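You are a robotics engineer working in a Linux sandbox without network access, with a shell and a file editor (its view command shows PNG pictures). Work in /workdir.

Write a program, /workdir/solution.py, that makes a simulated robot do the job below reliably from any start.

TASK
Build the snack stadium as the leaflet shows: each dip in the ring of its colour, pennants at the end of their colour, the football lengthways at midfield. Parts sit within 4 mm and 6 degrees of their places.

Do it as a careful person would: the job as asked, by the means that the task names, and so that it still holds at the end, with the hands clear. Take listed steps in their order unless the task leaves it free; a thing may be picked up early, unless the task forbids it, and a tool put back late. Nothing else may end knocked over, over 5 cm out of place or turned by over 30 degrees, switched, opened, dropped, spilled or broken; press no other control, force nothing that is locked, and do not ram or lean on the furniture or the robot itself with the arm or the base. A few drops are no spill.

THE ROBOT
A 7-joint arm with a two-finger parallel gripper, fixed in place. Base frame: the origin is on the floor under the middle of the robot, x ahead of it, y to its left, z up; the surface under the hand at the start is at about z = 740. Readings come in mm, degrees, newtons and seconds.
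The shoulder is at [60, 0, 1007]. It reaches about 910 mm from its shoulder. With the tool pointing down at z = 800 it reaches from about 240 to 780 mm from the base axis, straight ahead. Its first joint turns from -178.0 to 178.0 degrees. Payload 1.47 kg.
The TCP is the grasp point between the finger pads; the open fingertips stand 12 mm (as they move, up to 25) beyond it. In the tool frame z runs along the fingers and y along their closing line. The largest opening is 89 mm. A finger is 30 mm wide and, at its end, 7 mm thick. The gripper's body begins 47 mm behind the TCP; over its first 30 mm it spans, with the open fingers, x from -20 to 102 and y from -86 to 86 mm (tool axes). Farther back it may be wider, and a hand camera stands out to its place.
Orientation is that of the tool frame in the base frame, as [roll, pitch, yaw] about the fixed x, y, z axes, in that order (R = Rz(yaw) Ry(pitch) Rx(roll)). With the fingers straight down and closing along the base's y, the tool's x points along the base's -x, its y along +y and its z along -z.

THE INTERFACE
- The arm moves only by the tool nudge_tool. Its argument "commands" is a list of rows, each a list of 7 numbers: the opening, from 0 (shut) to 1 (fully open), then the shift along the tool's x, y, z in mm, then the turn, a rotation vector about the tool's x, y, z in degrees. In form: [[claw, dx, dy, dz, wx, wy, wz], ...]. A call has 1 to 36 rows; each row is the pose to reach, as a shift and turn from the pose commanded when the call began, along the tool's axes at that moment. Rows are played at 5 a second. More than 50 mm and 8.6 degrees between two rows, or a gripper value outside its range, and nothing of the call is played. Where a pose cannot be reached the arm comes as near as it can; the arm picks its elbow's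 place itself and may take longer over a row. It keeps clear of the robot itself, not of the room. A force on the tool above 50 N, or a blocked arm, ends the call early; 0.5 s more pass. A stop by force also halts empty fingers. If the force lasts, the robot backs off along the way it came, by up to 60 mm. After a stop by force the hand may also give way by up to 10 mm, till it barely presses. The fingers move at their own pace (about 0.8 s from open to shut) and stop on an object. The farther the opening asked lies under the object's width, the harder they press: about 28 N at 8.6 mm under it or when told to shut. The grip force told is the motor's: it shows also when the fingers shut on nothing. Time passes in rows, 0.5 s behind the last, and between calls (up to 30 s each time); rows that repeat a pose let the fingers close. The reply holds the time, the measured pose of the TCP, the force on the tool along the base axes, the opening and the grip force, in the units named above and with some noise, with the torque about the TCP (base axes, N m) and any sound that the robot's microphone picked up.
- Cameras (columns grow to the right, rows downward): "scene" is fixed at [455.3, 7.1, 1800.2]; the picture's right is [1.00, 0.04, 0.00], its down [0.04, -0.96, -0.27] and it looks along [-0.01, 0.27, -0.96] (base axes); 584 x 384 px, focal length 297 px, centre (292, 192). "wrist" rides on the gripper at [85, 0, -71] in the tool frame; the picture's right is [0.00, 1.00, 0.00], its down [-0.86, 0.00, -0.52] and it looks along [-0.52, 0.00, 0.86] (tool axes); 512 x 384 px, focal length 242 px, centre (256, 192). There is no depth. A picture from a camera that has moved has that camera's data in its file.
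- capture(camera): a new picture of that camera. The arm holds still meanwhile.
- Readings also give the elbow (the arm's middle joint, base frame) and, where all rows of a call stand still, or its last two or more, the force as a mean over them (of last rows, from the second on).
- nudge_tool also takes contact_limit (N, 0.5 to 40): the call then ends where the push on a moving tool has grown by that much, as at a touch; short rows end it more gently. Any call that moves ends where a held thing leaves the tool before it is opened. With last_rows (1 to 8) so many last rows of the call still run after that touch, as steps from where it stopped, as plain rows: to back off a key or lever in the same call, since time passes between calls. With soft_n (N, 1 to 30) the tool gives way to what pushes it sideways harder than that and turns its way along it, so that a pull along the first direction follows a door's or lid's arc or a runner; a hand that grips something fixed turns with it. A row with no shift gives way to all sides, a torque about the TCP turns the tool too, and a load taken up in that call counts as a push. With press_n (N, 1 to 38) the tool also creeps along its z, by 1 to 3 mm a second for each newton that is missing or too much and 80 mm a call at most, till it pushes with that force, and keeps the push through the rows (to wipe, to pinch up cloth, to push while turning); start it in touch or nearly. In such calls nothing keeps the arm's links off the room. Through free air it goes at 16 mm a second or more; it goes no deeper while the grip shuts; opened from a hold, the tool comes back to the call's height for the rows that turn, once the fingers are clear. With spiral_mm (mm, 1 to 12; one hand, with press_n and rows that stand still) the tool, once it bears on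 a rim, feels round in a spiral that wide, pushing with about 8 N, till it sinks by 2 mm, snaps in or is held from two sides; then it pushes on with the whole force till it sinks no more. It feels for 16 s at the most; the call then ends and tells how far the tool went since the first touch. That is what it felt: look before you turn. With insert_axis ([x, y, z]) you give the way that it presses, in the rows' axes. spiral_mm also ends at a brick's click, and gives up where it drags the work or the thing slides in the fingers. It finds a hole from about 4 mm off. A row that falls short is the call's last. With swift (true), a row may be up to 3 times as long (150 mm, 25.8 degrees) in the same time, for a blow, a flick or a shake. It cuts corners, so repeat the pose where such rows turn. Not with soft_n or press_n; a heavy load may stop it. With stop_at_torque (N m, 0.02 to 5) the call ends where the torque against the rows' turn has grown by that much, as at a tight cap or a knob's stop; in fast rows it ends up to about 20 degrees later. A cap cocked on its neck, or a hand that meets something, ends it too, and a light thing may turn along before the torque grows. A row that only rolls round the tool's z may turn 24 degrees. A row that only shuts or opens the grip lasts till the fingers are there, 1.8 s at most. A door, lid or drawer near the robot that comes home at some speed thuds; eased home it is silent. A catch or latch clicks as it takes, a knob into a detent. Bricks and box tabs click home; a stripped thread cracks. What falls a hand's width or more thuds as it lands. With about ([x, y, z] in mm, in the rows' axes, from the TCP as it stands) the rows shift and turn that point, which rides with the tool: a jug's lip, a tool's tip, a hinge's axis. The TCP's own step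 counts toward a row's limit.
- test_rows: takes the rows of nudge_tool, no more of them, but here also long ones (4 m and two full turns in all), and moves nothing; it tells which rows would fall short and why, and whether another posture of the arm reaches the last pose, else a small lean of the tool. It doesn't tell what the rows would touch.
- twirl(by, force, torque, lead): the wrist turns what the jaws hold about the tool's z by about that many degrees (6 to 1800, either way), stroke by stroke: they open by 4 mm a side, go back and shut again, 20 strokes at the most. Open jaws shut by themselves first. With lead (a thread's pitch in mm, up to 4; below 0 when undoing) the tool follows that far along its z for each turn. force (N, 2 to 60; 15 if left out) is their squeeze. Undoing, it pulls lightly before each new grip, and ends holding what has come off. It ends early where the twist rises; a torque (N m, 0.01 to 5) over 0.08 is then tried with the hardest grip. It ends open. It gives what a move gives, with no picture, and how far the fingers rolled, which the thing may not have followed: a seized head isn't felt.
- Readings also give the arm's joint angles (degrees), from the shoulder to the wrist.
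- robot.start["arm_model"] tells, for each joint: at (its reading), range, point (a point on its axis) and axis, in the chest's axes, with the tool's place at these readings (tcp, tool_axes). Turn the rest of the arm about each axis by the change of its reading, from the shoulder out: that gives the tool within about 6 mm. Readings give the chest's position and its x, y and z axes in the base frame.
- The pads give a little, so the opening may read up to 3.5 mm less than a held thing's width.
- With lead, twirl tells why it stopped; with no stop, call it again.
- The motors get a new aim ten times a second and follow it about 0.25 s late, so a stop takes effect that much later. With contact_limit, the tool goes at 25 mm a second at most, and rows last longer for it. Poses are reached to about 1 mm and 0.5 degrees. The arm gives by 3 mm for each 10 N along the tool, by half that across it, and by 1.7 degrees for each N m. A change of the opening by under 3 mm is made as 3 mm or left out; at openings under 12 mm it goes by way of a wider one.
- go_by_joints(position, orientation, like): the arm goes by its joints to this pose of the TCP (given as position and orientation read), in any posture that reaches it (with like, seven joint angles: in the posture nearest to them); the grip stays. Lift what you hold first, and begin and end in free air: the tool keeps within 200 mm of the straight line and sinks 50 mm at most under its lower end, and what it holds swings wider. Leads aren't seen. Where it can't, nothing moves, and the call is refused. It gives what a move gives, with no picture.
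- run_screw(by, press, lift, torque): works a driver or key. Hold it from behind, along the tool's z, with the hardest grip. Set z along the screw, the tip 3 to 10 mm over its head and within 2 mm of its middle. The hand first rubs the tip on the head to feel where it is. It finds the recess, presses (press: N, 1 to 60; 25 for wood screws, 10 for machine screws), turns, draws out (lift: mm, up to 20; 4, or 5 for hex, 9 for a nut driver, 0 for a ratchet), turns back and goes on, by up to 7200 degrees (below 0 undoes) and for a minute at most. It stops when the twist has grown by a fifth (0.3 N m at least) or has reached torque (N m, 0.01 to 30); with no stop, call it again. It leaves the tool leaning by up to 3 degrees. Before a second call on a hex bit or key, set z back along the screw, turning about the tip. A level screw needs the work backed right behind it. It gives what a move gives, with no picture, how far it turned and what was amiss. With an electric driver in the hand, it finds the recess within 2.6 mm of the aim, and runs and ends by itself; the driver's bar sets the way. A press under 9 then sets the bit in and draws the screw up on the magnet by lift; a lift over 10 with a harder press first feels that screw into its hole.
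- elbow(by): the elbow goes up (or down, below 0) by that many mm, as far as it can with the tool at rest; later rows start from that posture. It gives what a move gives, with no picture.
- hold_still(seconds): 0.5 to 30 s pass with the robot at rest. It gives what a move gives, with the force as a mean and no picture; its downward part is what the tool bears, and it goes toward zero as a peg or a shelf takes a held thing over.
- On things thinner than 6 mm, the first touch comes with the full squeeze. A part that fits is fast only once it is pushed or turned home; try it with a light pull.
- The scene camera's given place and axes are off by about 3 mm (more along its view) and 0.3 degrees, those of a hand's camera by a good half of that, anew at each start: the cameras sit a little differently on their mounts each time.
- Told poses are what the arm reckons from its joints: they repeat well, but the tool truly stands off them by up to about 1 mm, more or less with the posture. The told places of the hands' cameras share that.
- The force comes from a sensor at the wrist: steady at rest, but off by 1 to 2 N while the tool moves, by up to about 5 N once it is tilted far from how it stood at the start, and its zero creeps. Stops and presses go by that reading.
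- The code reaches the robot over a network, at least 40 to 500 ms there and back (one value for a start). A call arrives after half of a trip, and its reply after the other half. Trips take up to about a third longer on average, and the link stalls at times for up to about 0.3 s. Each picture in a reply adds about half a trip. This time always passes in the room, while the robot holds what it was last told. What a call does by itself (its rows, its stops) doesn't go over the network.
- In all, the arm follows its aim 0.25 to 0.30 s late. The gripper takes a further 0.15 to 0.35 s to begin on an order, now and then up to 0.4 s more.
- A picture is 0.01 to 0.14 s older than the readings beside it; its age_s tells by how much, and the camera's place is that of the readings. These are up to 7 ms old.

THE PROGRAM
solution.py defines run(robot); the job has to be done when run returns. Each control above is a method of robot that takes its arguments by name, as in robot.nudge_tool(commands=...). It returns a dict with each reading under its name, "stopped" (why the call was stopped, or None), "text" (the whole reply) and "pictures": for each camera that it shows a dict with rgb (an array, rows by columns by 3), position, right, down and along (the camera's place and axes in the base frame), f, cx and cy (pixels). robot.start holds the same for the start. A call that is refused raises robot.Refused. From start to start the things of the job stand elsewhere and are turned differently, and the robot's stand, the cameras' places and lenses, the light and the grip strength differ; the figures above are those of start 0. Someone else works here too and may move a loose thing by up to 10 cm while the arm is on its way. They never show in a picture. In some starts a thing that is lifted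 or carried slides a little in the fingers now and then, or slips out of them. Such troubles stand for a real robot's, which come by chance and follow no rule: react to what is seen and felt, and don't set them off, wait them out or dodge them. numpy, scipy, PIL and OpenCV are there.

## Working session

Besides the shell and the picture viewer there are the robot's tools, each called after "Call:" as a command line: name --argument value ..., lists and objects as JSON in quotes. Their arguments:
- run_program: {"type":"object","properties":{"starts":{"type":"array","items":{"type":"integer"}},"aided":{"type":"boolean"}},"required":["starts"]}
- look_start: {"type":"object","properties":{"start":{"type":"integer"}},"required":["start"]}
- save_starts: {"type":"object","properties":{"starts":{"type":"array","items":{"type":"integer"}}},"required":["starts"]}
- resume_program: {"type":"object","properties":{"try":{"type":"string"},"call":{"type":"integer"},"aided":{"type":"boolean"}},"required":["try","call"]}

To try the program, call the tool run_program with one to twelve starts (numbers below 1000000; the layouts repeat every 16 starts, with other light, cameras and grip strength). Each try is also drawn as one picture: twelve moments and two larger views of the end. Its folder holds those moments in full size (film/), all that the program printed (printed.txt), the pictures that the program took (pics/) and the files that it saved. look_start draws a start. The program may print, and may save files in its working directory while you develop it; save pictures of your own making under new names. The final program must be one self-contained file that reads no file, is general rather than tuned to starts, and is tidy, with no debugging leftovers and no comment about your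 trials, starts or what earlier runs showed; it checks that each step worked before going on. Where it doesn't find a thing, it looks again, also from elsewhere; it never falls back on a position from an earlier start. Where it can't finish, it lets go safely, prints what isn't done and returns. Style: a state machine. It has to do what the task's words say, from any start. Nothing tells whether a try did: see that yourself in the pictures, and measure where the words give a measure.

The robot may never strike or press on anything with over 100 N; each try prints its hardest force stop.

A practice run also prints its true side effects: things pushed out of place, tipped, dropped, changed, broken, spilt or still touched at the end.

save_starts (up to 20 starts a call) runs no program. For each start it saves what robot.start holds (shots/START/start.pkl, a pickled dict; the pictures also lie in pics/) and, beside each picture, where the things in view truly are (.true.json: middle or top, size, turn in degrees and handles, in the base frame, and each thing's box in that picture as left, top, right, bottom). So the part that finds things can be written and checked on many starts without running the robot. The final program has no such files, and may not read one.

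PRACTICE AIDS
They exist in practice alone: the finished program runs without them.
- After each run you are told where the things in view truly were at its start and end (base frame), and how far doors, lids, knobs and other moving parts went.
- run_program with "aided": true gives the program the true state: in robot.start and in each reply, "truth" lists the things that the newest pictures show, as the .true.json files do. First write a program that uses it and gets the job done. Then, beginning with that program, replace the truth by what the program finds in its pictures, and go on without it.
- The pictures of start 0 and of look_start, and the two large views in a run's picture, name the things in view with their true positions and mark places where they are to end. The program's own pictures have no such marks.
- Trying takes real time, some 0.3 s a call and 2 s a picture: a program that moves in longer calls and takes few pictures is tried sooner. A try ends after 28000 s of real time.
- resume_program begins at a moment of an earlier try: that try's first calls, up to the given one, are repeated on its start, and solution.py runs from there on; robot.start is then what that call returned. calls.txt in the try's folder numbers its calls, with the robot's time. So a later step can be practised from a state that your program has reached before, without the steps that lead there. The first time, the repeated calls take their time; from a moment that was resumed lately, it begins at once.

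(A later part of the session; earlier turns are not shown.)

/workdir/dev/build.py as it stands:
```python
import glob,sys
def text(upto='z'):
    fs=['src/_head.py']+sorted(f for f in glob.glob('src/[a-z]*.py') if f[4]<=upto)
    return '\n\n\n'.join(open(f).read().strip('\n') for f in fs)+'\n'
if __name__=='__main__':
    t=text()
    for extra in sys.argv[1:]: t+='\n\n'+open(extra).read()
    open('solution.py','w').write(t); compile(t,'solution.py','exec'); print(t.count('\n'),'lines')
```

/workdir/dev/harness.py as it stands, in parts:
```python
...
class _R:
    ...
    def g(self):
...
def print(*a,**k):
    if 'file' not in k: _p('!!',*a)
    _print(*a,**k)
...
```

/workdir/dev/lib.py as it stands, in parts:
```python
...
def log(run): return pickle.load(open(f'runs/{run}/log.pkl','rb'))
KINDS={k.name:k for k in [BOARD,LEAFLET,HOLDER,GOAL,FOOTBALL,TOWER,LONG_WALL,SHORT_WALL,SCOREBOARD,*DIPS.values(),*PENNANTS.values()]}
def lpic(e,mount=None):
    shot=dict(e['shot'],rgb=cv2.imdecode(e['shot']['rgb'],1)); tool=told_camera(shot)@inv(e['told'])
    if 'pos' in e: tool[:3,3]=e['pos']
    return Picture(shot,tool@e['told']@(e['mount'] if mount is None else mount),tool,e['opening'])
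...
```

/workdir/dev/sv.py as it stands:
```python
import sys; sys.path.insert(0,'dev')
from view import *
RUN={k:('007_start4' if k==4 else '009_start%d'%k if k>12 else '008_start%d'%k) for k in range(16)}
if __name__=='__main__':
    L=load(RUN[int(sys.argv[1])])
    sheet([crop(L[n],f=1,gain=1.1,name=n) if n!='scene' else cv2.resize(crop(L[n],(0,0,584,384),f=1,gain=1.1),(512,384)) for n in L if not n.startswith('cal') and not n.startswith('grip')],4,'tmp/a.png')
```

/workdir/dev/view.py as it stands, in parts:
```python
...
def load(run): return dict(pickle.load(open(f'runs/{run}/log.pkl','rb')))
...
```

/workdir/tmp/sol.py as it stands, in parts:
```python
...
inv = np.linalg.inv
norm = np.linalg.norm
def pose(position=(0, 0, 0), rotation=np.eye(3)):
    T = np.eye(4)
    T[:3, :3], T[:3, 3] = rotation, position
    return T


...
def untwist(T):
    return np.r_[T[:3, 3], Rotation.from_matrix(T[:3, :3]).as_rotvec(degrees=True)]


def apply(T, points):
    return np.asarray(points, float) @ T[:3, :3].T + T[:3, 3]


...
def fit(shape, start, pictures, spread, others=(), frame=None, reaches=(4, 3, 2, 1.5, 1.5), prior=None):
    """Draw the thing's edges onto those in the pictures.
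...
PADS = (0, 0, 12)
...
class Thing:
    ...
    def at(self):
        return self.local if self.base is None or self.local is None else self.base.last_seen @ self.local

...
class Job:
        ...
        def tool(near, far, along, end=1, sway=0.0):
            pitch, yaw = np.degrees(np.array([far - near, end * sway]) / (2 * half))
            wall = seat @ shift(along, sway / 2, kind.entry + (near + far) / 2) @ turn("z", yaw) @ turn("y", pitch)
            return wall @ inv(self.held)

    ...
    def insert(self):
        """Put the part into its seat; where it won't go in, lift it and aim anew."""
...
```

View /workdir/tmp/o.png

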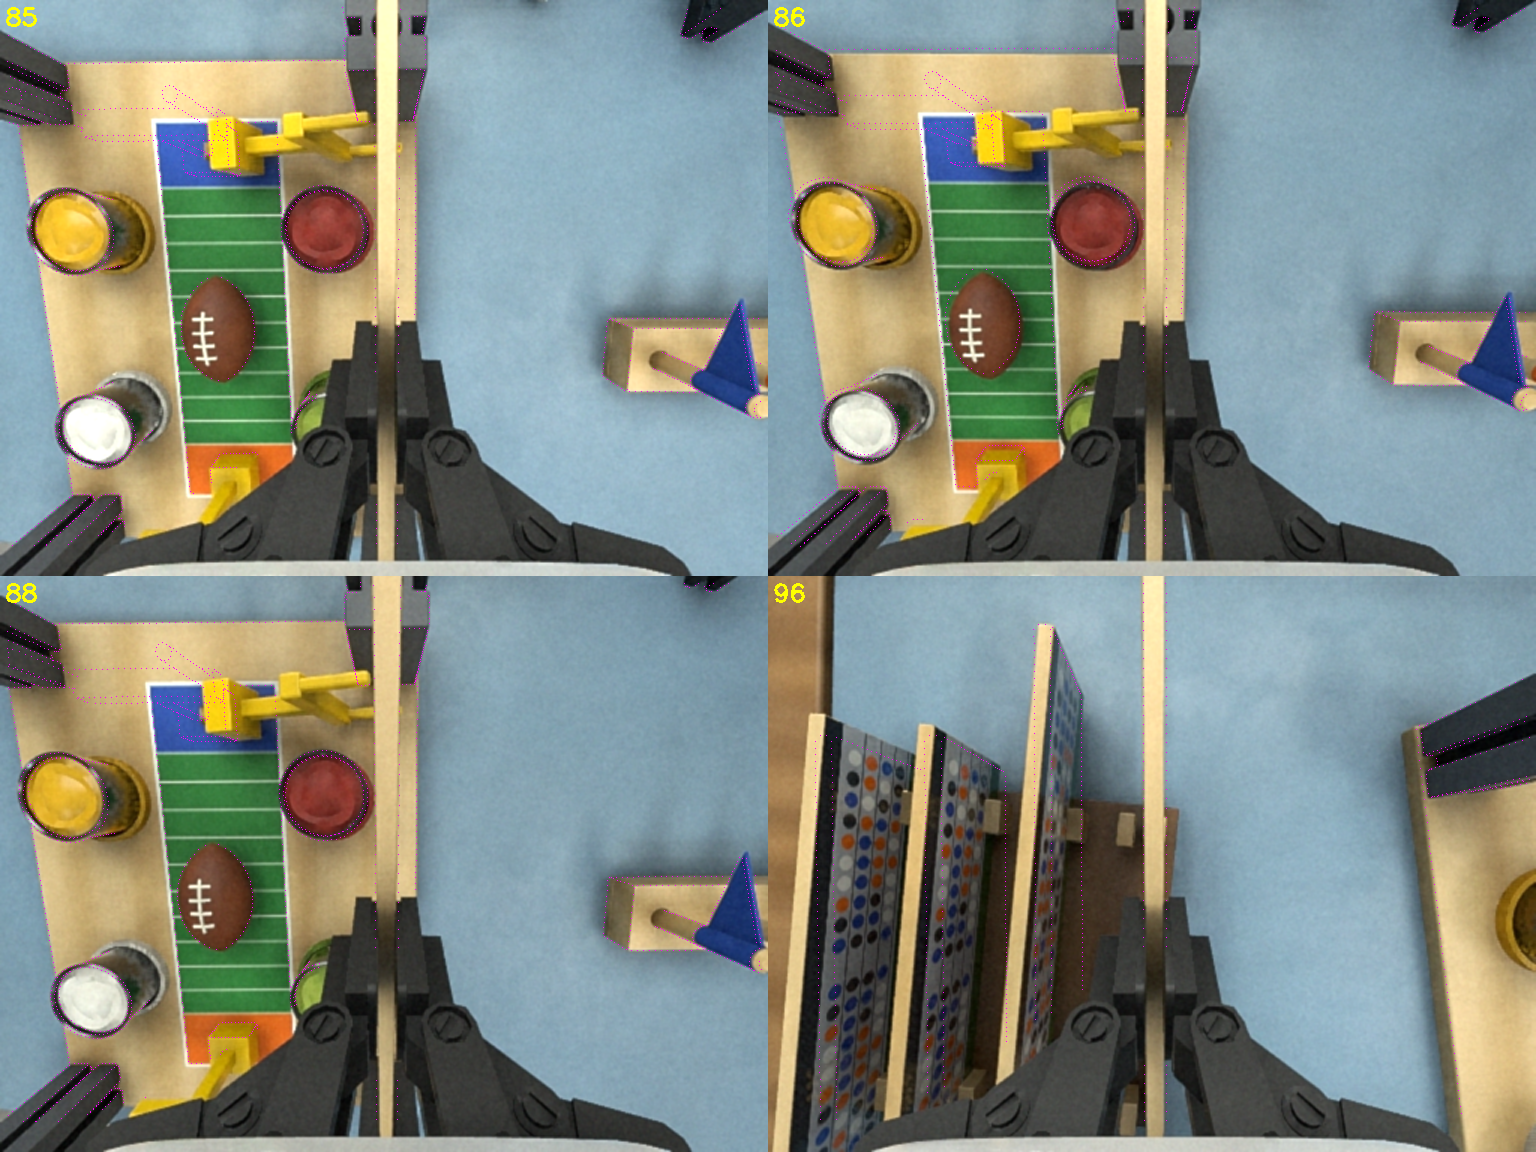

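```bash
cd /workdir && cat > tmp/w1.py <<'E'
import sys,glob,os; sys.path.insert(0,'dev')
from lib import *
out=[]
for run in sorted(glob.glob('runs/0[23]*')):
    run=run[5:]
    if run[:3] in('020','022','023','027','028','029') or not os.path.exists(f'runs/{run}/log.pkl'): continue
    L=log(run)
    for i,e in enumerate(L):
        if e['held'] is None or not e['truth'] or 'wall' not in e['things'][e['cur']][0] or e['state']!='align': continue
        n=e['things'][e['cur']][0]; p=lpic(e); sh=KINDS[n].shape; W=p.tool@e['held']; m=(W@sh.middle)[:3,3]
        c=[t for t in e['truth'] if 'wall' in t['name'] and norm(t['centre']-m)<40]
        if not c: continue
        t=min(c,key=lambda t:norm(t['centre']-m)); pre=next(q for q in L[i::-1] if q['state']=='approach')
        out.append((run,i,n,e,t,pre))
pickle.dump(out,open('tmp/walls.pkl','wb')); print(len(out))
E
python tmp/w1.py; cat > tmp/w2.py <<'E'
import sys; sys.path.insert(0,'dev')
from lib import *
for run,i,n,e,t,pre in pickle.load(open('tmp/walls.pkl','rb')):
    p=lpic(e); sh=KINDS[n].shape; W=p.tool@e['held']; m=(W@sh.middle)[:3,3]; d=(t['centre']-m)@W[:3,:3]
    fr=pose(apply(p.tool,PADS),W[:3,:3])
    f=fit(sh,W,[p],(.3,1,15,.1,10,1),frame=fr,reaches=(3,2,1.5,1.5,1,1)); g=untwist(inv(fr)@f.at@inv(W)@fr)
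    f2=fit(sh,W,[p],(.3,1,15,.1,.1,1),frame=fr,reaches=(3,2,1.5,1.5,1,1)); g2=untwist(inv(fr)@f2.at@inv(W)@fr)
    f0=fit(sh,W,[p],(.3,1,.1,.1,.1,1),frame=fr,reaches=(3,2,1.5,1.5,1,1))
    print('%-12s %3d %-10s true'%(run,i,n),d.round(1),'tilt %2d'%t.get('tilt',0),'| z %5.1f pitch %5.1f s%.2f n%d | z %5.1f s%.2f | s%.2f'%(g[2],g[4],f.support,f.count,g2[2],f2.support,f0.support))
E
python tmp/w2.py
```

```text
144
021_start4    85 long wall  true [-1.6  0.5  1. ] tilt  1 | z   0.0 pitch   1.0 s0.85 n101 | z  -0.5 s0.85 | s0.82
021_start4    86 long wall  true [-1.9  0.6  1.3] tilt  1 | z   0.1 pitch   0.7 s0.86 n101 | z   0.0 s0.85 | s0.85
021_start4    91 long wall  true [-2.4  0.8  1. ] tilt  0 | z   1.2 pitch   1.9 s0.83 n100 | z  -3.6 s0.84 | s0.85
021_start4    92 long wall  true [-2.2  0.8  1.6] tilt  0 | z   1.0 pitch   1.7 s0.87 n100 | z  -3.0 s0.85 | s0.84
021_start4    97 short wall true [-0.4  1.9  1.7] tilt  0 | z   2.1 pitch   1.7 s0.76 n98 | z   1.3 s0.81 | s0.77
021_start4    98 short wall true [-1.1  1.6  1.2] tilt  0 | z   0.1 pitch  -2.7 s0.75 n101 | z   1.0 s0.79 | s0.75
021_start4   103 short wall true [-1.1  1.7  1.9] tilt  0 | z  -2.0 pitch  -2.4 s0.85 n88 | z   0.0 s0.86 | s0.86
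021_start4   104 short wall true [-1.1  1.4  2.4] tilt  0 | z  -0.8 pitch  -1.7 s0.87 n104 | z   0.1 s0.86 | s0.86
021_start7    90 long wall  true [-0.3  1.7  0.4] tilt  0 | z  -7.1 pitch  -1.0 s0.97 n104 | z  -5.1 s0.97 | s0.71
021_start7    91 long wall  true [ 0.3  1.4 -0.2] tilt  0 | z  -3.1 pitch   1.0 s0.89 n101 | z  -4.0 s0.90 | s0.76
021_start7    96 long wall  true [ 0.3  0.8 -0.1] tilt  0 | z  -6.6 pitch   0.3 s0.95 n104 | z  -6.7 s0.96 | s0.79
021_start7    97 long wall  true [1.5 1.1 1.3] tilt  2 | z  -2.4 pitch  -1.5 s0.91 n101 | z  -0.1 s0.90 | s0.90
021_start7   102 short wall true [ 0.8  0.8 -0.6] tilt  0 | z  -3.4 pitch  -5.6 s0.86 n95 | z  -0.5 s0.83 | s0.82
021_start7   103 short wall true [ 0.5  0.5 -0.4] tilt  0 | z  -2.3 pitch  -3.5 s0.78 n104 | z  -4.6 s0.75 | s0.75
021_start7   107 short wall true [ 1.6  0.  -6.1] tilt  4 | z -13.7 pitch  -2.7 s0.92 n97 | z -13.6 s0.85 | s0.56
021_start7   108 short wall true [ 1.1  0.2 -0.5] tilt  5 | z  -3.7 pitch  -3.4 s0.84 n108 | z   0.2 s0.72 | s0.73
021_start8    85 long wall  true [ 8.7 -1.3  0.3] tilt  0 | z   1.3 pitch   0.9 s0.99 n82 | z   0.7 s0.99 | s0.99
021_start8    86 long wall  true [ 8.4 -1.1  1. ] tilt  0 | z   1.8 pitch   1.1 s0.98 n82 | z   1.1 s0.96 | s0.99
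024_start10   96 long wall  true [-0.3 -0.5  0.4] tilt  0 | z  -8.2 pitch  -1.2 s0.97 n86 | z  -7.3 s0.97 | s0.73
024_start10   97 long wall  true [-0.6 -0.9  2. ] tilt  2 | z  -5.6 pitch  -2.8 s0.96 n84 | z  -3.0 s0.98 | s0.89
024_start10  102 long wall  true [-0.1 -0.7  0.4] tilt  0 | z  -6.1 pitch  -0.0 s0.99 n86 | z  -6.1 s0.99 | s0.67
024_start10  103 long wall  true [-1.2 -0.3  2.5] tilt  2 | z  -3.5 pitch  -1.7 s0.98 n86 | z  -2.6 s0.99 | s1.00
024_start10  108 short wall true [ 1.1 -0.5 -0.1] tilt  0 | z -10.4 pitch  -5.1 s0.93 n83 | z  -7.6 s0.91 | s0.77
024_start10  109 short wall true [ 0.2 -0.5  0.6] tilt  0 | z  -3.7 pitch   0.2 s0.98 n81 | z  -3.8 s0.98 | s0.81
024_start10  114 short wall true [ 1.1 -0.9  0. ] tilt  1 | z  -8.4 pitch  -5.4 s0.88 n86 | z  -2.9 s0.89 | s0.86
024_start10  115 short wall true [ 0.4 -0.2  0.2] tilt  0 | z  -4.5 pitch  -1.5 s0.98 n85 | z  -3.1 s0.96 | s0.98
024_start11   90 long wall  true [-2.8  0.3  0.6] tilt  0 | z  -2.7 pitch   0.9 s0.90 n102 | z  -3.7 s0.89 | s0.78
024_start11   91 long wall  true [-2.7  0.8  0.6] tilt  0 | z  -1.4 pitch   1.2 s0.82 n99 | z  -1.6 s0.78 | s0.76
024_start11   96 long wall  true [-3.4  0.9  1.3] tilt  0 | z  -1.6 pitch   1.2 s0.90 n101 | z  -2.7 s0.88 | s0.88
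024_start11   97 long wall  true [-2.6  0.7  0.8] tilt  0 | z  -0.8 pitch   0.6 s0.85 n99 | z  -1.1 s0.86 | s0.84
024_start11  102 short wall true [-1.6  1.2  1.6] tilt  0 | z  -0.4 pitch   3.5 s0.86 n84 | z  -4.6 s0.83 | s0.72
024_start11  103 short wall true [0.  1.1 1.4] tilt  2 | z  -0.7 pitch  -0.8 s0.79 n89 | z   0.0 s0.72 | s0.72
024_start5    90 long wall  true [-1.2  0.9 -0.9] tilt  0 | z  -2.2 pitch   0.9 s0.99 n86 | z  -0.5 s0.92 | s0.90
024_start5    91 long wall  true [-1.3  0.4 -0.3] tilt  0 | z   1.9 pitch   3.1 s0.84 n87 | z  -0.4 s0.93 | s0.91
024_start5    96 long wall  true [-0.6  0.4 -0.4] tilt  0 | z  -9.8 pitch   0.5 s0.83 n86 | z  -4.4 s0.87 | s0.78
024_start5    97 long wall  true [-0.2  0.2 -0.2] tilt  0 | z   0.1 pitch   2.7 s0.84 n86 | z  -3.9 s0.78 | s0.81
024_start5   102 short wall true [-2.1  0.5 -1.1] tilt  0 | z  -2.2 pitch   3.8 s0.89 n80 | z  -4.8 s0.80 | s0.75
024_start5   103 short wall true [-0.5  0.2 -0.1] tilt  3 | z  -1.0 pitch  -0.9 s0.93 n80 | z  -0.3 s0.88 | s0.90
024_start5   108 short wall true [-1.4  0.8 -0.8] tilt  0 | z -14.5 pitch  -3.3 s0.88 n81 | z  -7.4 s0.88 | s0.72
024_start5   109 short wall true [-1.8 -0.  -0.9] tilt  0 | z  -4.6 pitch   0.1 s0.93 n83 | z  -4.6 s0.93 | s0.84
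024_start6    85 long wall  true [0.1 1.5 0.5] tilt  0 | z  -3.0 pitch  -0.9 s0.86 n99 | z  -2.5 s0.85 | s0.79
024_start6    86 long wall  true [-0.7  1.5  0.2] tilt  0 | z  -2.7 pitch  -1.1 s0.87 n97 | z  -2.6 s0.86 | s0.82
024_start6    91 long wall  true [-0.2  1.8  0.6] tilt  0 | z  -2.9 pitch  -0.9 s0.87 n97 | z  -2.0 s0.86 | s0.80
024_start6    92 long wall  true [0.5 1.2 0.1] tilt  0 | z  -2.9 pitch  -2.1 s0.82 n99 | z  -2.4 s0.88 | s0.78
024_start6    97 short wall true [0.5 0.6 0.7] tilt  0 | z   1.8 pitch   1.7 s0.85 n79 | z   0.8 s0.79 | s0.87
024_start6    98 short wall true [0.3 0.9 1. ] tilt  0 | z  -3.1 pitch  -1.8 s0.82 n84 | z  -2.1 s0.88 | s0.82
024_start6   103 short wall true [0.5 1.1 0.1] tilt  0 | z  -9.9 pitch  -1.0 s0.82 n88 | z -10.1 s0.86 | s0.65
024_start6   104 short wall true [-0.1  0.5  4.3] tilt  0 | z  -1.5 pitch  -2.9 s0.76 n89 | z   1.5 s0.81 | s0.80
024_start7   102 long wall  true [-0.1  1.2 -0.5] tilt  0 | z  -5.4 pitch  -0.2 s0.94 n102 | z  -5.1 s0.95 | s0.76
024_start7   103 long wall  true [-0.5 -0.2  1.1] tilt  1 | z  -1.5 pitch  -0.6 s0.93 n103 | z  -0.9 s0.91 | s0.90
024_start7   114 long wall  true [0.  1.4 0.4] tilt  0 | z  -8.3 pitch  -0.9 s0.97 n91 | z  -7.5 s0.97 | s0.76
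024_start7   115 long wall  true [ 0.8  1.2 -0.2] tilt  0 | z  -6.4 pitch  -0.0 s0.96 n106 | z  -6.3 s0.94 | s0.80
024_start7   120 short wall true [ 0.5  0.9 -0.2] tilt  0 | z  -9.5 pitch  -0.1 s0.87 n90 | z  -9.5 s0.91 | s0.66
024_start7   121 short wall true [-0.4 -0.6  8.4] tilt  0 | z  -0.8 pitch  -0.7 s0.88 n90 | z  -0.4 s0.87 | s0.85
024_start7   126 short wall true [ 0.   0.4 -0.9] tilt  0 | z -10.0 pitch   0.5 s0.84 n90 | z -10.2 s0.84 | s0.81
024_start7   127 short wall true [ 0.5  0.6 -0.2] tilt  0 | z  -3.9 pitch   0.1 s0.92 n90 | z  -4.0 s0.90 | s0.82
024_start8    85 long wall  true [-0.3 -1.3  0.6] tilt  0 | z   2.2 pitch   1.9 s0.94 n84 | z   1.3 s0.96 | s0.98
024_start8    86 long wall  true [ 0.1 -1.1  0.7] tilt  0 | z   1.4 pitch   1.2 s0.97 n82 | z   0.6 s0.98 | s0.97
024_start8    91 long wall  true [-0.3 -0.8  1.1] tilt  0 | z   3.8 pitch   2.5 s0.85 n86 | z   0.8 s0.94 | s0.96
024_start8    92 long wall  true [ 0.3 -0.8  1.9] tilt  1 | z   3.5 pitch   2.0 s0.89 n84 | z   1.3 s0.89 | s0.87
024_start8    97 short wall true [ 4.9 -0.5  0.5] tilt  0 | z   0.7 pitch  -3.5 s0.85 n78 | z   2.4 s0.80 | s0.84
024_start8    98 short wall true [ 5.1 -0.2  0.6] tilt  0 | z  -2.0 pitch  -6.5 s0.85 n83 | z   2.8 s0.78 | s0.87
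024_start8   103 short wall true [2.6 0.3 0.4] tilt  0 | z  -1.8 pitch   3.2 s0.82 n77 | z   1.2 s0.83 | s0.83
024_start8   104 short wall true [ 1.5 -0.2  1.1] tilt  0 | z  -1.4 pitch   3.7 s0.89 n77 | z   0.6 s0.76 | s0.79
026_start10   85 long wall  true [-0.2 -0.2 -0.5] tilt  0 | z  -8.0 pitch  -0.7 s0.95 n87 | z  -7.5 s0.95 | s0.70
026_start10   86 long wall  true [-0.   0.1 -0.3] tilt  0 | z  -8.3 pitch  -0.9 s0.97 n86 | z  -7.8 s0.95 | s0.70
026_start10   91 long wall  true [-0.1 -0.6  0.3] tilt  0 | z  -6.7 pitch  -0.6 s0.97 n86 | z  -6.3 s0.96 | s0.61
026_start10   92 long wall  true [-0.3 -0.4  0.5] tilt  0 | z  -6.7 pitch  -0.7 s0.97 n86 | z  -6.3 s0.98 | s0.60
026_start10   97 short wall true [-0.1 -0.4  0.2] tilt  0 | z  -4.2 pitch  -0.2 s0.91 n80 | z  -4.1 s0.94 | s0.63
026_start10   98 short wall true [-0.1 -0.4  0.1] tilt  0 | z  -4.2 pitch  -0.0 s0.94 n80 | z  -4.1 s0.94 | s0.72
026_start10  103 short wall true [ 0.3 -0.   0.1] tilt  0 | z  -3.3 pitch  -0.4 s0.99 n79 | z  -3.0 s0.99 | s0.92
026_start10  104 short wall true [ 0.3 -0.1  0.2] tilt  0 | z  -3.1 pitch  -0.3 s0.99 n79 | z  -2.9 s0.99 | s0.94
026_start5    85 long wall  true [ 0.2 -0.5  0.8] tilt  0 | z   2.5 pitch   3.5 s0.86 n86 | z  -0.1 s0.87 | s0.85
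026_start5    86 long wall  true [ 0.2 -0.4  0.8] tilt  0 | z   2.4 pitch   3.4 s0.86 n86 | z  -0.2 s0.90 | s0.87
026_start5    91 long wall  true [ 0.7 -0.1  0.8] tilt  0 | z  -4.2 pitch   0.1 s0.91 n86 | z  -4.3 s0.91 | s0.78
026_start5    92 long wall  true [-0.  -0.2  0. ] tilt  0 | z  -2.4 pitch   1.4 s0.88 n86 | z  -4.1 s0.87 | s0.83
026_start5    97 short wall true [-0.6  0.4 -0.1] tilt  0 | z   1.0 pitch   1.1 s0.82 n76 | z   0.8 s0.84 | s0.82
026_start5    98 short wall true [ 0.5 -0.   0.5] tilt  0 | z   0.9 pitch   1.5 s0.82 n74 | z   1.9 s0.83 | s0.87
026_start5   103 short wall true [-1.   0.4  0.1] tilt  0 | z  -9.8 pitch   0.2 s0.93 n82 | z  -9.9 s0.93 | s0.78
026_start5   104 short wall true [-0.7  0.3  0.5] tilt  0 | z  -9.5 pitch   0.4 s0.91 n80 | z  -9.8 s0.93 | s0.76
026_start6    85 long wall  true [-0.3 -0.1  0.1] tilt  1 | z  -3.1 pitch  -1.1 s0.88 n80 | z  -5.1 s0.85 | s0.82
026_start6    86 long wall  true [-0.6 -0.2  0.9] tilt  0 | z  -3.2 pitch  -1.0 s0.88 n80 | z  -4.4 s0.79 | s0.82
026_start6    91 long wall  true [ 0.3 -0.3 -0. ] tilt  0 | z  -4.9 pitch  -2.4 s0.80 n82 | z  -0.9 s0.76 | s0.74
026_start6    92 long wall  true [ 0.5 -0.1  0.4] tilt  0 | z  -5.0 pitch  -2.5 s0.83 n82 | z  -0.3 s0.82 | s0.79
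026_start6    97 short wall true [-0.2 -0.6  0.3] tilt  0 | z   1.3 pitch   0.5 s0.87 n80 | z   1.3 s0.85 | s0.87
026_start6    98 short wall true [-0.2  0.1  0.4] tilt  0 | z   1.4 pitch   0.4 s0.89 n80 | z   1.3 s0.88 | s0.86
026_start6   103 short wall true [ 0.1 -0.4  0.5] tilt  0 | z   1.0 pitch   2.3 s0.73 n77 | z  -1.7 s0.74 | s0.74
026_start6   104 short wall true [ 0.3 -0.2 -0.1] tilt  0 | z   1.4 pitch   2.6 s0.70 n77 | z  -1.7 s0.69 | s0.71
026_start8    85 long wall  true [-0.8 -0.4  1.2] tilt  0 | z   0.7 pitch   0.9 s0.97 n82 | z   1.2 s0.96 | s0.97
026_start8    86 long wall  true [-1.1 -0.8  1.2] tilt  0 | z   0.8 pitch   1.2 s0.97 n82 | z   0.7 s0.96 | s0.98
026_start8    91 long wall  true [ 0.  -1.2  0.5] tilt  0 | z   2.9 pitch   2.7 s0.83 n84 | z  -1.1 s0.87 | s0.82
026_start8    92 long wall  true [ 0.2 -0.2  0.6] tilt  0 | z   2.2 pitch   2.4 s0.82 n84 | z  -0.8 s0.85 | s0.84
026_start8    97 short wall true [ 1.  -0.3  1.1] tilt  0 | z   2.3 pitch  -0.8 s0.82 n74 | z   2.4 s0.82 | s0.79
026_start8    98 short wall true [ 0.6 -0.3  1.2] tilt  0 | z   2.3 pitch  -0.8 s0.82 n74 | z   2.5 s0.82 | s0.88
026_start8   103 short wall true [ 0.3 -0.1  1.5] tilt  0 | z  -5.4 pitch   0.6 s0.84 n77 | z  -5.8 s0.86 | s0.84
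026_start8   104 short wall true [0.1 0.5 1.7] tilt  0 | z  -4.0 pitch  -0.1 s0.88 n75 | z  -3.9 s0.88 | s0.86
030_start11   98 long wall  true [-1.1  0.5  0.1] tilt  0 | z  -1.3 pitch   1.8 s0.87 n86 | z  -3.0 s0.86 | s0.82
030_start11   99 long wall  true [-1.2  0.2  0.4] tilt  0 | z  -1.2 pitch   1.4 s0.88 n86 | z  -3.1 s0.88 | s0.83
030_start11  104 long wall  true [-0.4 -0.1  0.5] tilt  0 | z  -1.0 pitch   1.4 s0.86 n86 | z  -0.4 s0.87 | s0.87
030_start11  105 long wall  true [-0.3  0.3  0.1] tilt  0 | z  -1.0 pitch   1.4 s0.91 n86 | z  -2.9 s0.88 | s0.86
030_start11  110 short wall true [-0.6  0.   1.4] tilt  0 | z   0.8 pitch  -1.4 s0.83 n82 | z   1.3 s0.82 | s0.75
030_start11  111 short wall true [-0.7  0.2  1.4] tilt  0 | z   0.7 pitch  -1.3 s0.84 n80 | z   1.2 s0.83 | s0.75
030_start11  116 short wall true [-0.6  0.   0.4] tilt  0 | z  -7.2 pitch  -0.7 s0.85 n82 | z  -6.5 s0.84 | s0.72
030_start11  117 short wall true [-0.7 -0.   0.4] tilt  0 | z  -7.1 pitch  -0.6 s0.83 n78 | z  -6.3 s0.85 | s0.75
030_start13  133 long wall  true [-0.2  0.2 -0.8] tilt  0 | z  -4.8 pitch   2.1 s0.85 n84 | z  -6.4 s0.87 | s0.74
030_start13  134 long wall  true [-0.1  0.2 -0.3] tilt  0 | z  -5.0 pitch   2.0 s0.83 n84 | z  -6.6 s0.89 | s0.74
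030_start13  139 long wall  true [-1.1  0.3 -0.1] tilt  0 | z  -5.6 pitch   0.1 s0.93 n80 | z  -5.6 s0.93 | s0.64
030_start13  140 long wall  true [-0.6 -0.4 -0.7] tilt  0 | z  -5.3 pitch   1.3 s0.93 n84 | z  -6.1 s0.94 | s0.69
030_start13  145 short wall true [-0.2 -0.8  0.3] tilt  0 | z   2.0 pitch   3.6 s0.76 n79 | z   1.0 s0.69 | s0.69
030_start13  146 short wall true [-0.3 -0.7  0.3] tilt  0 | z   2.2 pitch   3.8 s0.77 n79 | z   1.0 s0.68 | s0.73
030_start13  151 short wall true [ 0.2 -0.1  0.3] tilt  0 | z  -3.2 pitch  -1.2 s0.91 n77 | z  -2.4 s0.91 | s0.84
030_start13  152 short wall true [ 0.1 -0.3 -0.4] tilt  0 | z  -3.3 pitch  -1.1 s0.90 n77 | z  -2.5 s0.92 | s0.77
030_start14   87 long wall  true [-1.   0.6  1.3] tilt  0 | z  -3.2 pitch  -1.1 s0.94 n135 | z  -9.8 s0.85 | s0.95
030_start14   88 long wall  true [-1.   0.3  1.3] tilt  0 | z  -2.5 pitch  -0.4 s0.89 n136 | z  -2.3 s0.87 | s0.92
030_start14   93 long wall  true [-0.8 -0.1  0.6] tilt  0 | z  -3.8 pitch  -0.7 s0.83 n139 | z  -3.3 s0.84 | s0.83
030_start14   94 long wall  true [-0.6  0.2  0.9] tilt  0 | z  -3.5 pitch  -0.3 s0.87 n139 | z  -3.3 s0.86 | s0.85
030_start14   99 short wall true [-0.9 -0.6  0.7] tilt  0 | z  -1.4 pitch   1.2 s0.91 n134 | z  -2.0 s0.93 | s0.86
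030_start14  100 short wall true [-0.7 -0.9  1. ] tilt  0 | z  -1.2 pitch   1.4 s0.86 n133 | z  -2.1 s0.92 | s0.85
030_start14  105 short wall true [-0.9  0.2  1.2] tilt  0 | z   0.3 pitch   1.0 s0.74 n136 | z  -0.4 s0.75 | s0.75
030_start14  106 short wall true [-0.7 -0.4  1.1] tilt  0 | z  -4.0 pitch  -2.3 s0.84 n128 | z  -2.7 s0.92 | s0.79
030_start7    85 long wall  true [ -0.    0.7 -21.7] tilt  2 | z -24.1 pitch  -0.1 s0.94 n95 | z -24.0 s0.95 | s0.54
030_start7    86 long wall  true [  0.4  -0.  -21.1] tilt  1 | z -25.4 pitch   0.9 s0.92 n96 | z -25.8 s0.94 | s0.46
030_start7    87 long wall  true [  8.5   0.3 -22.4] tilt 16 | z  -1.7 pitch  -1.5 s0.65 n87 | z   0.1 s0.66 | s0.65
030_start7    88 long wall  true [  8.4  -0.4 -23.2] tilt 19 | z  -9.6 pitch  -9.3 s0.79 n88 | z  -1.6 s0.62 | s0.66
030_start7    89 long wall  true [ 12.1  -0.2 -22.9] tilt 17 | z  -1.2 pitch  -3.6 s0.66 n86 | z  -6.3 s0.69 | s0.59
030_start7    90 long wall  true [ 12.   -0.4 -23. ] tilt 22 | z -11.5 pitch -12.8 s0.86 n88 | z  -6.2 s0.71 | s0.68
030_start7    91 long wall  true [ 15.    0.9 -23.1] tilt 21 | z  -1.7 pitch  -5.3 s0.68 n85 | z  -5.7 s0.71 | s0.65
030_start7    92 long wall  true [ 15.3   0.4 -22.3] tilt 22 | z  -6.8 pitch  -1.9 s0.66 n89 | z  -5.9 s0.72 | s0.62
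030_start7    93 long wall  true [ 18.9   0.1 -22.5] tilt 21 | z  -3.3 pitch  -7.3 s0.67 n86 | z  -4.4 s0.68 | s0.59
030_start7    94 long wall  true [ 18.6   0.3 -22.5] tilt 22 | z  -0.3 pitch  -4.7 s0.64 n92 | z  -5.3 s0.69 | s0.60
030_start7   105 long wall  true [-0.2  0.   0.6] tilt  0 | z  -3.9 pitch   1.1 s1.00 n84 | z  -4.4 s0.98 | s0.77
030_start7   106 long wall  true [-0.2  0.1  0.9] tilt  0 | z  -4.4 pitch   0.9 s1.00 n86 | z  -5.1 s1.00 | s0.76
030_start7   122 long wall  true [ 0.2 -0.   0.5] tilt  0 | z  -3.5 pitch  -2.8 s0.87 n86 | z  -3.1 s0.96 | s0.82
030_start7   123 long wall  true [ 0.2 -0.   1.5] tilt  0 | z  -3.8 pitch  -2.6 s0.86 n84 | z  -3.8 s0.92 | s0.80
030_start7   128 short wall true [-0.2 -0.3  0.6] tilt  0 | z   0.7 pitch   0.8 s0.84 n80 | z   0.0 s0.84 | s0.84
030_start7   129 short wall true [-0.1 -0.2  0.5] tilt  0 | z   0.4 pitch   0.4 s0.84 n80 | z   0.0 s0.85 | s0.85
030_start7   134 short wall true [0.1 0.1 1.5] tilt  0 | z  -8.9 pitch   1.4 s0.83 n80 | z  -9.7 s0.83 | s0.79
030_start7   135 short wall true [0.  0.2 0.7] tilt  0 | z  -9.0 pitch   0.6 s0.84 n82 | z  -9.8 s0.83 | s0.78
030_start9    98 long wall  true [-0.3  0.1  1.1] tilt  0 | z   2.5 pitch   0.6 s0.90 n86 | z   1.4 s0.89 | s0.88
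030_start9    99 long wall  true [-0.3 -0.4 -0. ] tilt  0 | z   2.2 pitch   0.6 s0.90 n84 | z   1.5 s0.91 | s0.94
030_start9   104 long wall  true [-0.1 -0.5  0.5] tilt  0 | z   3.0 pitch   1.5 s0.78 n88 | z   0.7 s0.76 | s0.74
030_start9   105 long wall  true [ 0.3 -0.4  0.9] tilt  0 | z   2.2 pitch   0.9 s0.76 n86 | z   0.8 s0.72 | s0.72
030_start9   110 short wall true [0.  0.1 0.5] tilt  0 | z   1.0 pitch   0.8 s0.80 n78 | z   0.2 s0.81 | s0.80
030_start9   111 short wall true [0.  0.1 0.5] tilt  0 | z   1.1 pitch   0.9 s0.79 n78 | z   0.3 s0.79 | s0.78
```

```bash
cd /workdir && for s in 7 11 13 14; do echo == $s; awk '/INSPECT call/{f=1} f' runs/030_start$s/debug.txt | grep -E 'fit|pic' | cut -c1-110 | awk '{$1="";print}' | paste - - | cut -c1-200; done
```

```text
== 7
 pic 167 call 626	 pic 168 call 629
 pic 169 call 632	 pic 170 call 635
 fit board s0.99 p0.74 n134 [-0.26 -0.08 0.57 0.01 0.01 0.15]	 fit board s0.99 p0.75 n144 [-0.42 -0.34 0.26 0.01 0.02 0.15]
 fit board s0.98 p0.71 n143 [-0.4 -0.55 0.13 0. 0.02 0.15]	 fit board s0.99 p0.69 n134 [-0.48 -0.44 0.43 -0. 0.01 0.15]
 fit long wall s0.97 p0.92 n1144 [-0.14 0.48 0.31 0.15 0.03 -0.01]	 fit long wall s0.92 p0.84 n844 [ 0.47 0.39 0.1 -0.27 0.02 -0.03]
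 fit short wall s0.94 p0.86 n640 [ 0. -0.96 -0.34 -0.06 -0.02 0.07]	 fit short wall s1.00 p0.74 n700 [-0. 0.1 0.58 0.38 -0. 0. ]
 fit goal post s0.37 p0.19 n1120 [ 0.26 -0.28 0.02 -0.03 0.13 -1.02]	 fit goal post s0.91 p0.46 n1142 [ 0. 0.26 0.09 -0.22 -0.06 0.05]
 fit scoreboard s1.00 p0.81 n663 [-1.96 -0.01 0.12 0.02 0.03 0.15]	 fit blue pennant s0.89 p0.63 n299 [ 0.11 -0.54 -0.34 0.07 0.03 0.05]
 fit orange pennant s0.69 p0.44 n455 [-0.55 0.06 -0.5 -0.07 0.01 -0.51]	 fit orange pennant s0.86 p0.56 n481 [ 0.45 -0.03 -0.66 -0.05 -0.01 0.39]
 fit blue pennant s0.90 p0.68 n286 [ 0.95 0.53 -0.31 -0. -0.01 -0.12]	 fit tower s0.85 p0.90 n972 [-0.43 0.08 -0.33 0.08 -0.02 0.04]
 fit tower s0.84 p0.85 n910 [-0.43 -0.01 -0.1 -0.05 -0.02 0.29]	 fit tower s0.74 p0.93 n653 [ 0.19 0.27 -0.29 0.04 0.02 -0.28]
 fit tower s0.79 p0.93 n613 [ 0.32 -0.14 -0.03 -0.07 0.17 -0.13]	 fit football s0.98 p0.91 n224 [-0.66 0.16 0.37 -0. -0. 0.11]
 fit red dip s0.82 p0.74 n642 [ 0.3 0.37 0.22 0. 0.01 -0.32]	 fit green dip s0.78 p0.97 n646 [ 0.37 0.5 -0.28 0.06 -0. 0.23]
 fit yellow dip s0.80 p0.77 n647 [ 0.85 0.36 -0.15 -0.01 0.08 0.03]	 fit white dip s0.82 p0.89 n646 [ 0.37 0.05 -0.01 -0.03 -0.03 0.2 ]
 the scoreboard at (0, 110) on the board cost 3.8 grip 0.7 pick 0.0 place 0.0 open 42/42 at [ 0. 0.	 pic 171 call 638
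 pic 172 call 641	 pic 173 call 644
 pic 174 call 648	 fit board s0.98 p0.65 n133 [-0.78 -0.38 0.87 -0.04 0.07 0.14]
 fit long wall s0.67 p0.84 n52 [ 0. -0.12 -0.01 0.01 0. 0.08]	 pic 175 call 651
 fit board s0.98 p0.64 n124 [ 0.15 0.08 0.03 0.01 -0.01 0.03]	 fit long wall s0.85 p0.80 n48 [ 0. -0.03 -0.01 0. 0.01 0.06]
 pic 176 call 658	 fit board s0.96 p0.65 n128 [ 0.04 -0.26 -0.03 -0.01 0. -0.04]
 fit scoreboard s0.95 p0.57 n143 [ 1.33 -0.12 0.16 -0.02 0.03 0.3 ]	 pic 177 call 662
 pic 178 call 665	 pic 179 call 668
 pic 180 call 671	 fit board s0.99 p0.72 n134 [ 0.07 -0.03 0.2 0. 0. 0.04]
 fit board s0.99 p0.79 n144 [ 0.16 0.07 -0.16 0. 0.01 0.04]	 fit board s0.99 p0.72 n144 [-0.21 0.02 -0.13 0. 0.01 0.03]
 fit board s0.99 p0.80 n135 [ 0.05 -0.03 0.34 -0. 0. 0.04]	 fit long wall s0.97 p0.91 n1146 [ 0.1 -0.11 0.29 0.04 0.05 0.02]
 fit long wall s0.92 p0.86 n847 [ 0.22 0.08 -0.17 -0.04 -0.02 -0.12]	 fit short wall s0.94 p0.83 n638 [-0. 0.06 -0.03 -0.06 0.01 0.01]
 fit short wall s1.00 p0.75 n699 [-0. -0.16 0.54 0.15 -0. -0.02]	 fit goal post s0.38 p0.18 n1121 [-0.22 -0.36 -0.04 0.13 0.17 -0.25]
 fit goal post s0.92 p0.49 n1150 [-0.03 0.07 -0.17 0.05 -0.06 -0.01]	 fit scoreboard s0.98 p0.79 n661 [-0.47 0.05 -0.12 0. 0.03 -0.14]
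 fit blue pennant s0.89 p0.62 n290 [ 0.03 0.15 -0.28 0.03 0.02 0. ]	 fit orange pennant s0.69 p0.49 n457 [ 0.01 -0.05 -0.1 0.01 -0. -1.32]
 fit orange pennant s0.86 p0.54 n472 [ 0.18 0.09 -0.24 -0.04 -0.01 -0.22]	 fit blue pennant s0.92 p0.72 n293 [-0.06 -0.09 -0.11 -0.01 0.05 0.22]
 fit tower s0.87 p0.89 n956 [-0.03 -0.04 -0.16 0.04 -0.01 -0.22]	 fit tower s0.86 p0.86 n919 [ 0.01 -0.03 -0.12 -0.02 -0.02 -0.11]
 fit tower s0.74 p0.93 n644 [-0.14 -0.02 -0.08 0.03 0.03 0.15]	 fit tower s0.81 p0.91 n613 [-0.08 0.03 -0.24 -0.03 0.1 -0.07]
 fit football s0.98 p0.92 n224 [-0.04 -0.01 0.16 0. -0. -0.02]	 fit red dip s0.82 p0.72 n642 [-0.02 -0.05 -0.16 0.02 0.01 -0.31]
 fit green dip s0.79 p0.96 n645 [-0.06 0.04 -0.15 0.06 -0. 0.11]	 fit yellow dip s0.80 p0.75 n648 [-0.09 0.05 -0.21 0. 0.09 0.06]
 fit white dip s0.81 p0.89 n646 [ 0.05 -0.05 0.1 -0.03 -0.03 0.16]	
== 11
 pic 149 call 548	 pic 150 call 551
 pic 151 call 554	 pic 152 call 557
 fit board s1.00 p0.75 n142 [-0.33 -0.35 -1.01 -0. -0.02 0.12]	 fit board s1.00 p0.72 n141 [-0.43 -0.59 -1.18 0.01 -0. 0.14]
 fit board s1.00 p0.76 n146 [ 0.05 -0.78 -1.37 0.01 0.01 0.16]	 fit board s1.00 p0.67 n143 [ 0.02 -0.54 -0.95 -0. 0.01 0.14]
 fit long wall s0.85 p0.91 n859 [-0.12 0.6 0.28 -0.13 -0.01 -0.06]	 fit long wall s0.97 p0.95 n1134 [ 0. -0.38 0.83 -0.3 -0.01 0.1 ]
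 fit short wall s0.96 p0.79 n716 [-0. -1.1 -0.59 -0.15 0.03 0.05]	 fit short wall s0.97 p0.91 n728 [ 0. 0.64 0.65 0.3 0.03 -0.06]
 fit goal post s0.81 p0.41 n1114 [-0.03 0.56 0.77 -0.08 -0.35 0.2 ]	 fit goal post s0.86 p0.74 n1116 [ 0.27 -0.08 0.57 -0.11 0.29 -0.1 ]
 fit scoreboard s0.97 p0.83 n657 [ 0.45 0.73 0.31 -0.13 0.04 0. ]	 fit blue pennant s0.81 p0.81 n242 [ 0.07 -0.24 -0.25 0.1 0.01 0.35]
 fit orange pennant s0.89 p0.70 n392 [ 0.01 0.44 -0.65 -0.01 0.03 0.29]	 fit orange pennant s0.76 p0.80 n316 [ 0.06 -0.28 -0.22 -0.1 0.1 -0.47]
 fit blue pennant s0.88 p0.58 n327 [-0.57 -0.19 -0.09 -0.07 0.04 0.21]	 fit tower s0.79 p0.89 n812 [-0.06 0.92 -0.09 -0.03 0.21 0.09]
 fit tower s0.79 p0.90 n705 [ 0.06 0.73 -0.09 -0.15 0.11 -0.23]	 fit tower s0.82 p0.89 n806 [ 0.64 -1.09 -0.24 0.07 0.13 0.29]
 fit tower s0.86 p0.92 n675 [-0.21 -1.4 -0.06 0.08 -0.05 0.23]	 fit football s0.98 p0.91 n224 [-0.99 0.16 0.63 -0. -0.01 -0.12]
 fit red dip s0.75 p0.83 n638 [ 0.6 -0.11 0.07 0.04 0. 0.07]	 fit green dip s0.69 p0.90 n634 [ 0.88 0.16 -0.21 0.01 0.07 0.29]
 fit yellow dip s0.79 p0.89 n649 [-0. 0.25 0.03 -0. -0.02 0.19]	 fit white dip s0.81 p0.97 n661 [ 0.22 -0.16 0.41 -0.02 -0.02 -0.12]
== 13
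 pic 185 call 671	 pic 186 call 674
 pic 187 call 677	 pic 188 call 680
 fit board s1.00 p0.27 n144 [-1.35 -0.72 -2.63 -0. 0. 0.21]	 fit board s0.95 p0.43 n146 [-1.04 -1.05 -3.12 0.03 0.01 0.2 ]
 fit board s1.00 p0.41 n145 [-0.67 -0.91 -3.15 0.01 0.02 0.2 ]	 fit board s1.00 p0.33 n143 [-0.68 -0.82 -3.09 -0.01 0.03 0.21]
 fit long wall s0.72 p0.69 n849 [ 0.63 -1.09 0.68 0.1 -0. -0.03]	 fit long wall s0.95 p0.89 n1151 [ 0.62 0.71 1.05 -0.04 0.02 0.09]
 fit short wall s0.93 p0.54 n699 [-0. -1.2 0.26 -0.17 -0.01 -0.06]	 fit short wall s0.87 p0.81 n696 [-0.05 2.99 -1.01 0.13 -0.01 -0.04]
 fit goal post s0.74 p0.15 n1108 [-1.09 0.81 0.83 0.02 -0.37 -0.19]	 fit goal post s0.77 p0.70 n1110 [ 0.29 -0.09 1.37 -0.36 0.23 0.06]
 fit scoreboard s0.76 p0.93 n656 [ 0.48 -1.12 0.52 -0.23 -0.04 0.38]	 fit blue pennant s0.67 p0.42 n351 [ 1.85 -1.1 0.34 -0.05 0.13 0.66]
 fit orange pennant s0.74 p0.51 n307 [1.17 1.37 0.6 0.01 0.05 0.31]	 fit orange pennant s0.76 p0.86 n259 [ 1.17 -1.11 0.43 0.01 0.05 0.46]
 fit blue pennant s0.72 p0.83 n304 [ 2.46 0.51 0.36 -0. 0.05 -0.06]	 fit tower s0.66 p0.52 n789 [ 0.78 2.84 0.16 -0.14 0.1 0.48]
 fit tower s0.76 p0.70 n679 [-1.18 -1.87 0.29 -0.02 -0.16 0.33]	 fit tower s0.74 p0.73 n674 [-0.47 3.07 0.11 -0.07 -0.1 -0.85]
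 fit tower s0.64 p0.53 n800 [ 1.48 -2.55 0.09 0.06 0.15 0.31]	 fit football s0.83 p0.69 n224 [-0.64 -0.06 0.76 0. -0. 0.62]
 fit red dip s0.61 p0.55 n641 [ 0.75 0.11 0.49 0.02 0.02 -0.04]	 fit green dip s0.54 p0.68 n640 [ 1.46 -0.18 0.07 -0.01 0.02 0. ]
 fit yellow dip s0.75 p0.74 n653 [-0.12 1.13 0.32 0.01 0.06 -0.27]	 fit white dip s0.70 p0.87 n657 [-0.09 -0.02 0.85 -0.08 -0.01 -0.06]
== 14
 pic 138 call 511	 pic 139 call 514
 pic 140 call 517	 pic 141 call 520
 fit board s1.00 p0.63 n142 [ 0.52 -0.16 -0.98 -0. -0. -0.04]	 fit board s1.00 p0.73 n146 [ 0.35 -0.59 -1.3 0. 0. -0.02]
 fit board s1.00 p0.75 n146 [ 0.13 -0.57 -1.4 0.01 -0.01 -0. ]	 fit board s1.00 p0.74 n142 [ 0.39 -0.45 -0.88 0.01 -0.02 -0. ]
 fit long wall s0.87 p0.85 n846 [-0.41 -0.58 0.03 0.08 -0.02 0.03]	 fit long wall s0.97 p0.87 n1149 [0. 0.5 0.79 0.35 0.03 0.03]
 fit short wall s0.99 p0.60 n690 [ 0. 0.48 0.39 0.27 0.05 -0.09]	 fit short wall s0.99 p0.85 n725 [ 0. 0.05 1.61 -0.44 0. -0.03]
 fit goal post s0.86 p0.45 n1106 [-0.15 -0.69 1.02 0.13 0.23 -0.44]	 fit goal post s0.85 p0.77 n1107 [-0.68 0.43 1.33 -0.19 0.08 0.01]
 fit scoreboard s0.98 p0.70 n657 [ 0.95 -0.47 0.19 0.11 0.03 0.08]	 fit blue pennant s0.85 p0.85 n285 [-0.41 -0.22 -0.16 0.09 0.01 0.15]
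 fit orange pennant s0.87 p0.69 n283 [-0.41 0.03 -0.02 0. 0.04 -0.15]	 fit orange pennant s0.78 p0.78 n265 [ 0.11 -0.19 -0.39 -0.09 0.06 -0.63]
 fit blue pennant s0.83 p0.67 n347 [-0.54 -0.28 -0.81 -0.06 0.07 0.32]	 fit tower s0.87 p0.70 n768 [-0.02 -1.16 0.13 0.11 0.02 -0.15]
 fit tower s0.83 p0.73 n800 [-0.1 -0.61 0.31 0.06 0.08 -0.31]	 fit tower s0.87 p0.78 n737 [-0.15 0.75 -0.13 -0.05 0.15 0.39]
 fit tower s0.83 p0.79 n721 [ 0.17 0.42 0.1 -0.04 0.05 -0.47]	 fit football s0.98 p0.89 n224 [-0.81 -0.22 0.43 0. -0. -0.14]
 fit red dip s0.78 p0.86 n635 [ 0.6 -0.49 0.22 0.04 0. 0.01]	 fit green dip s0.76 p0.76 n637 [0.72 0.54 0.12 0.03 0.07 0.19]
 fit yellow dip s0.81 p0.81 n652 [ 0.54 0.27 -0.12 -0.05 -0.05 0.25]	 fit white dip s0.84 p0.82 n650 [ 0.3 0.17 0.16 0.04 -0.03 -0.15]
```

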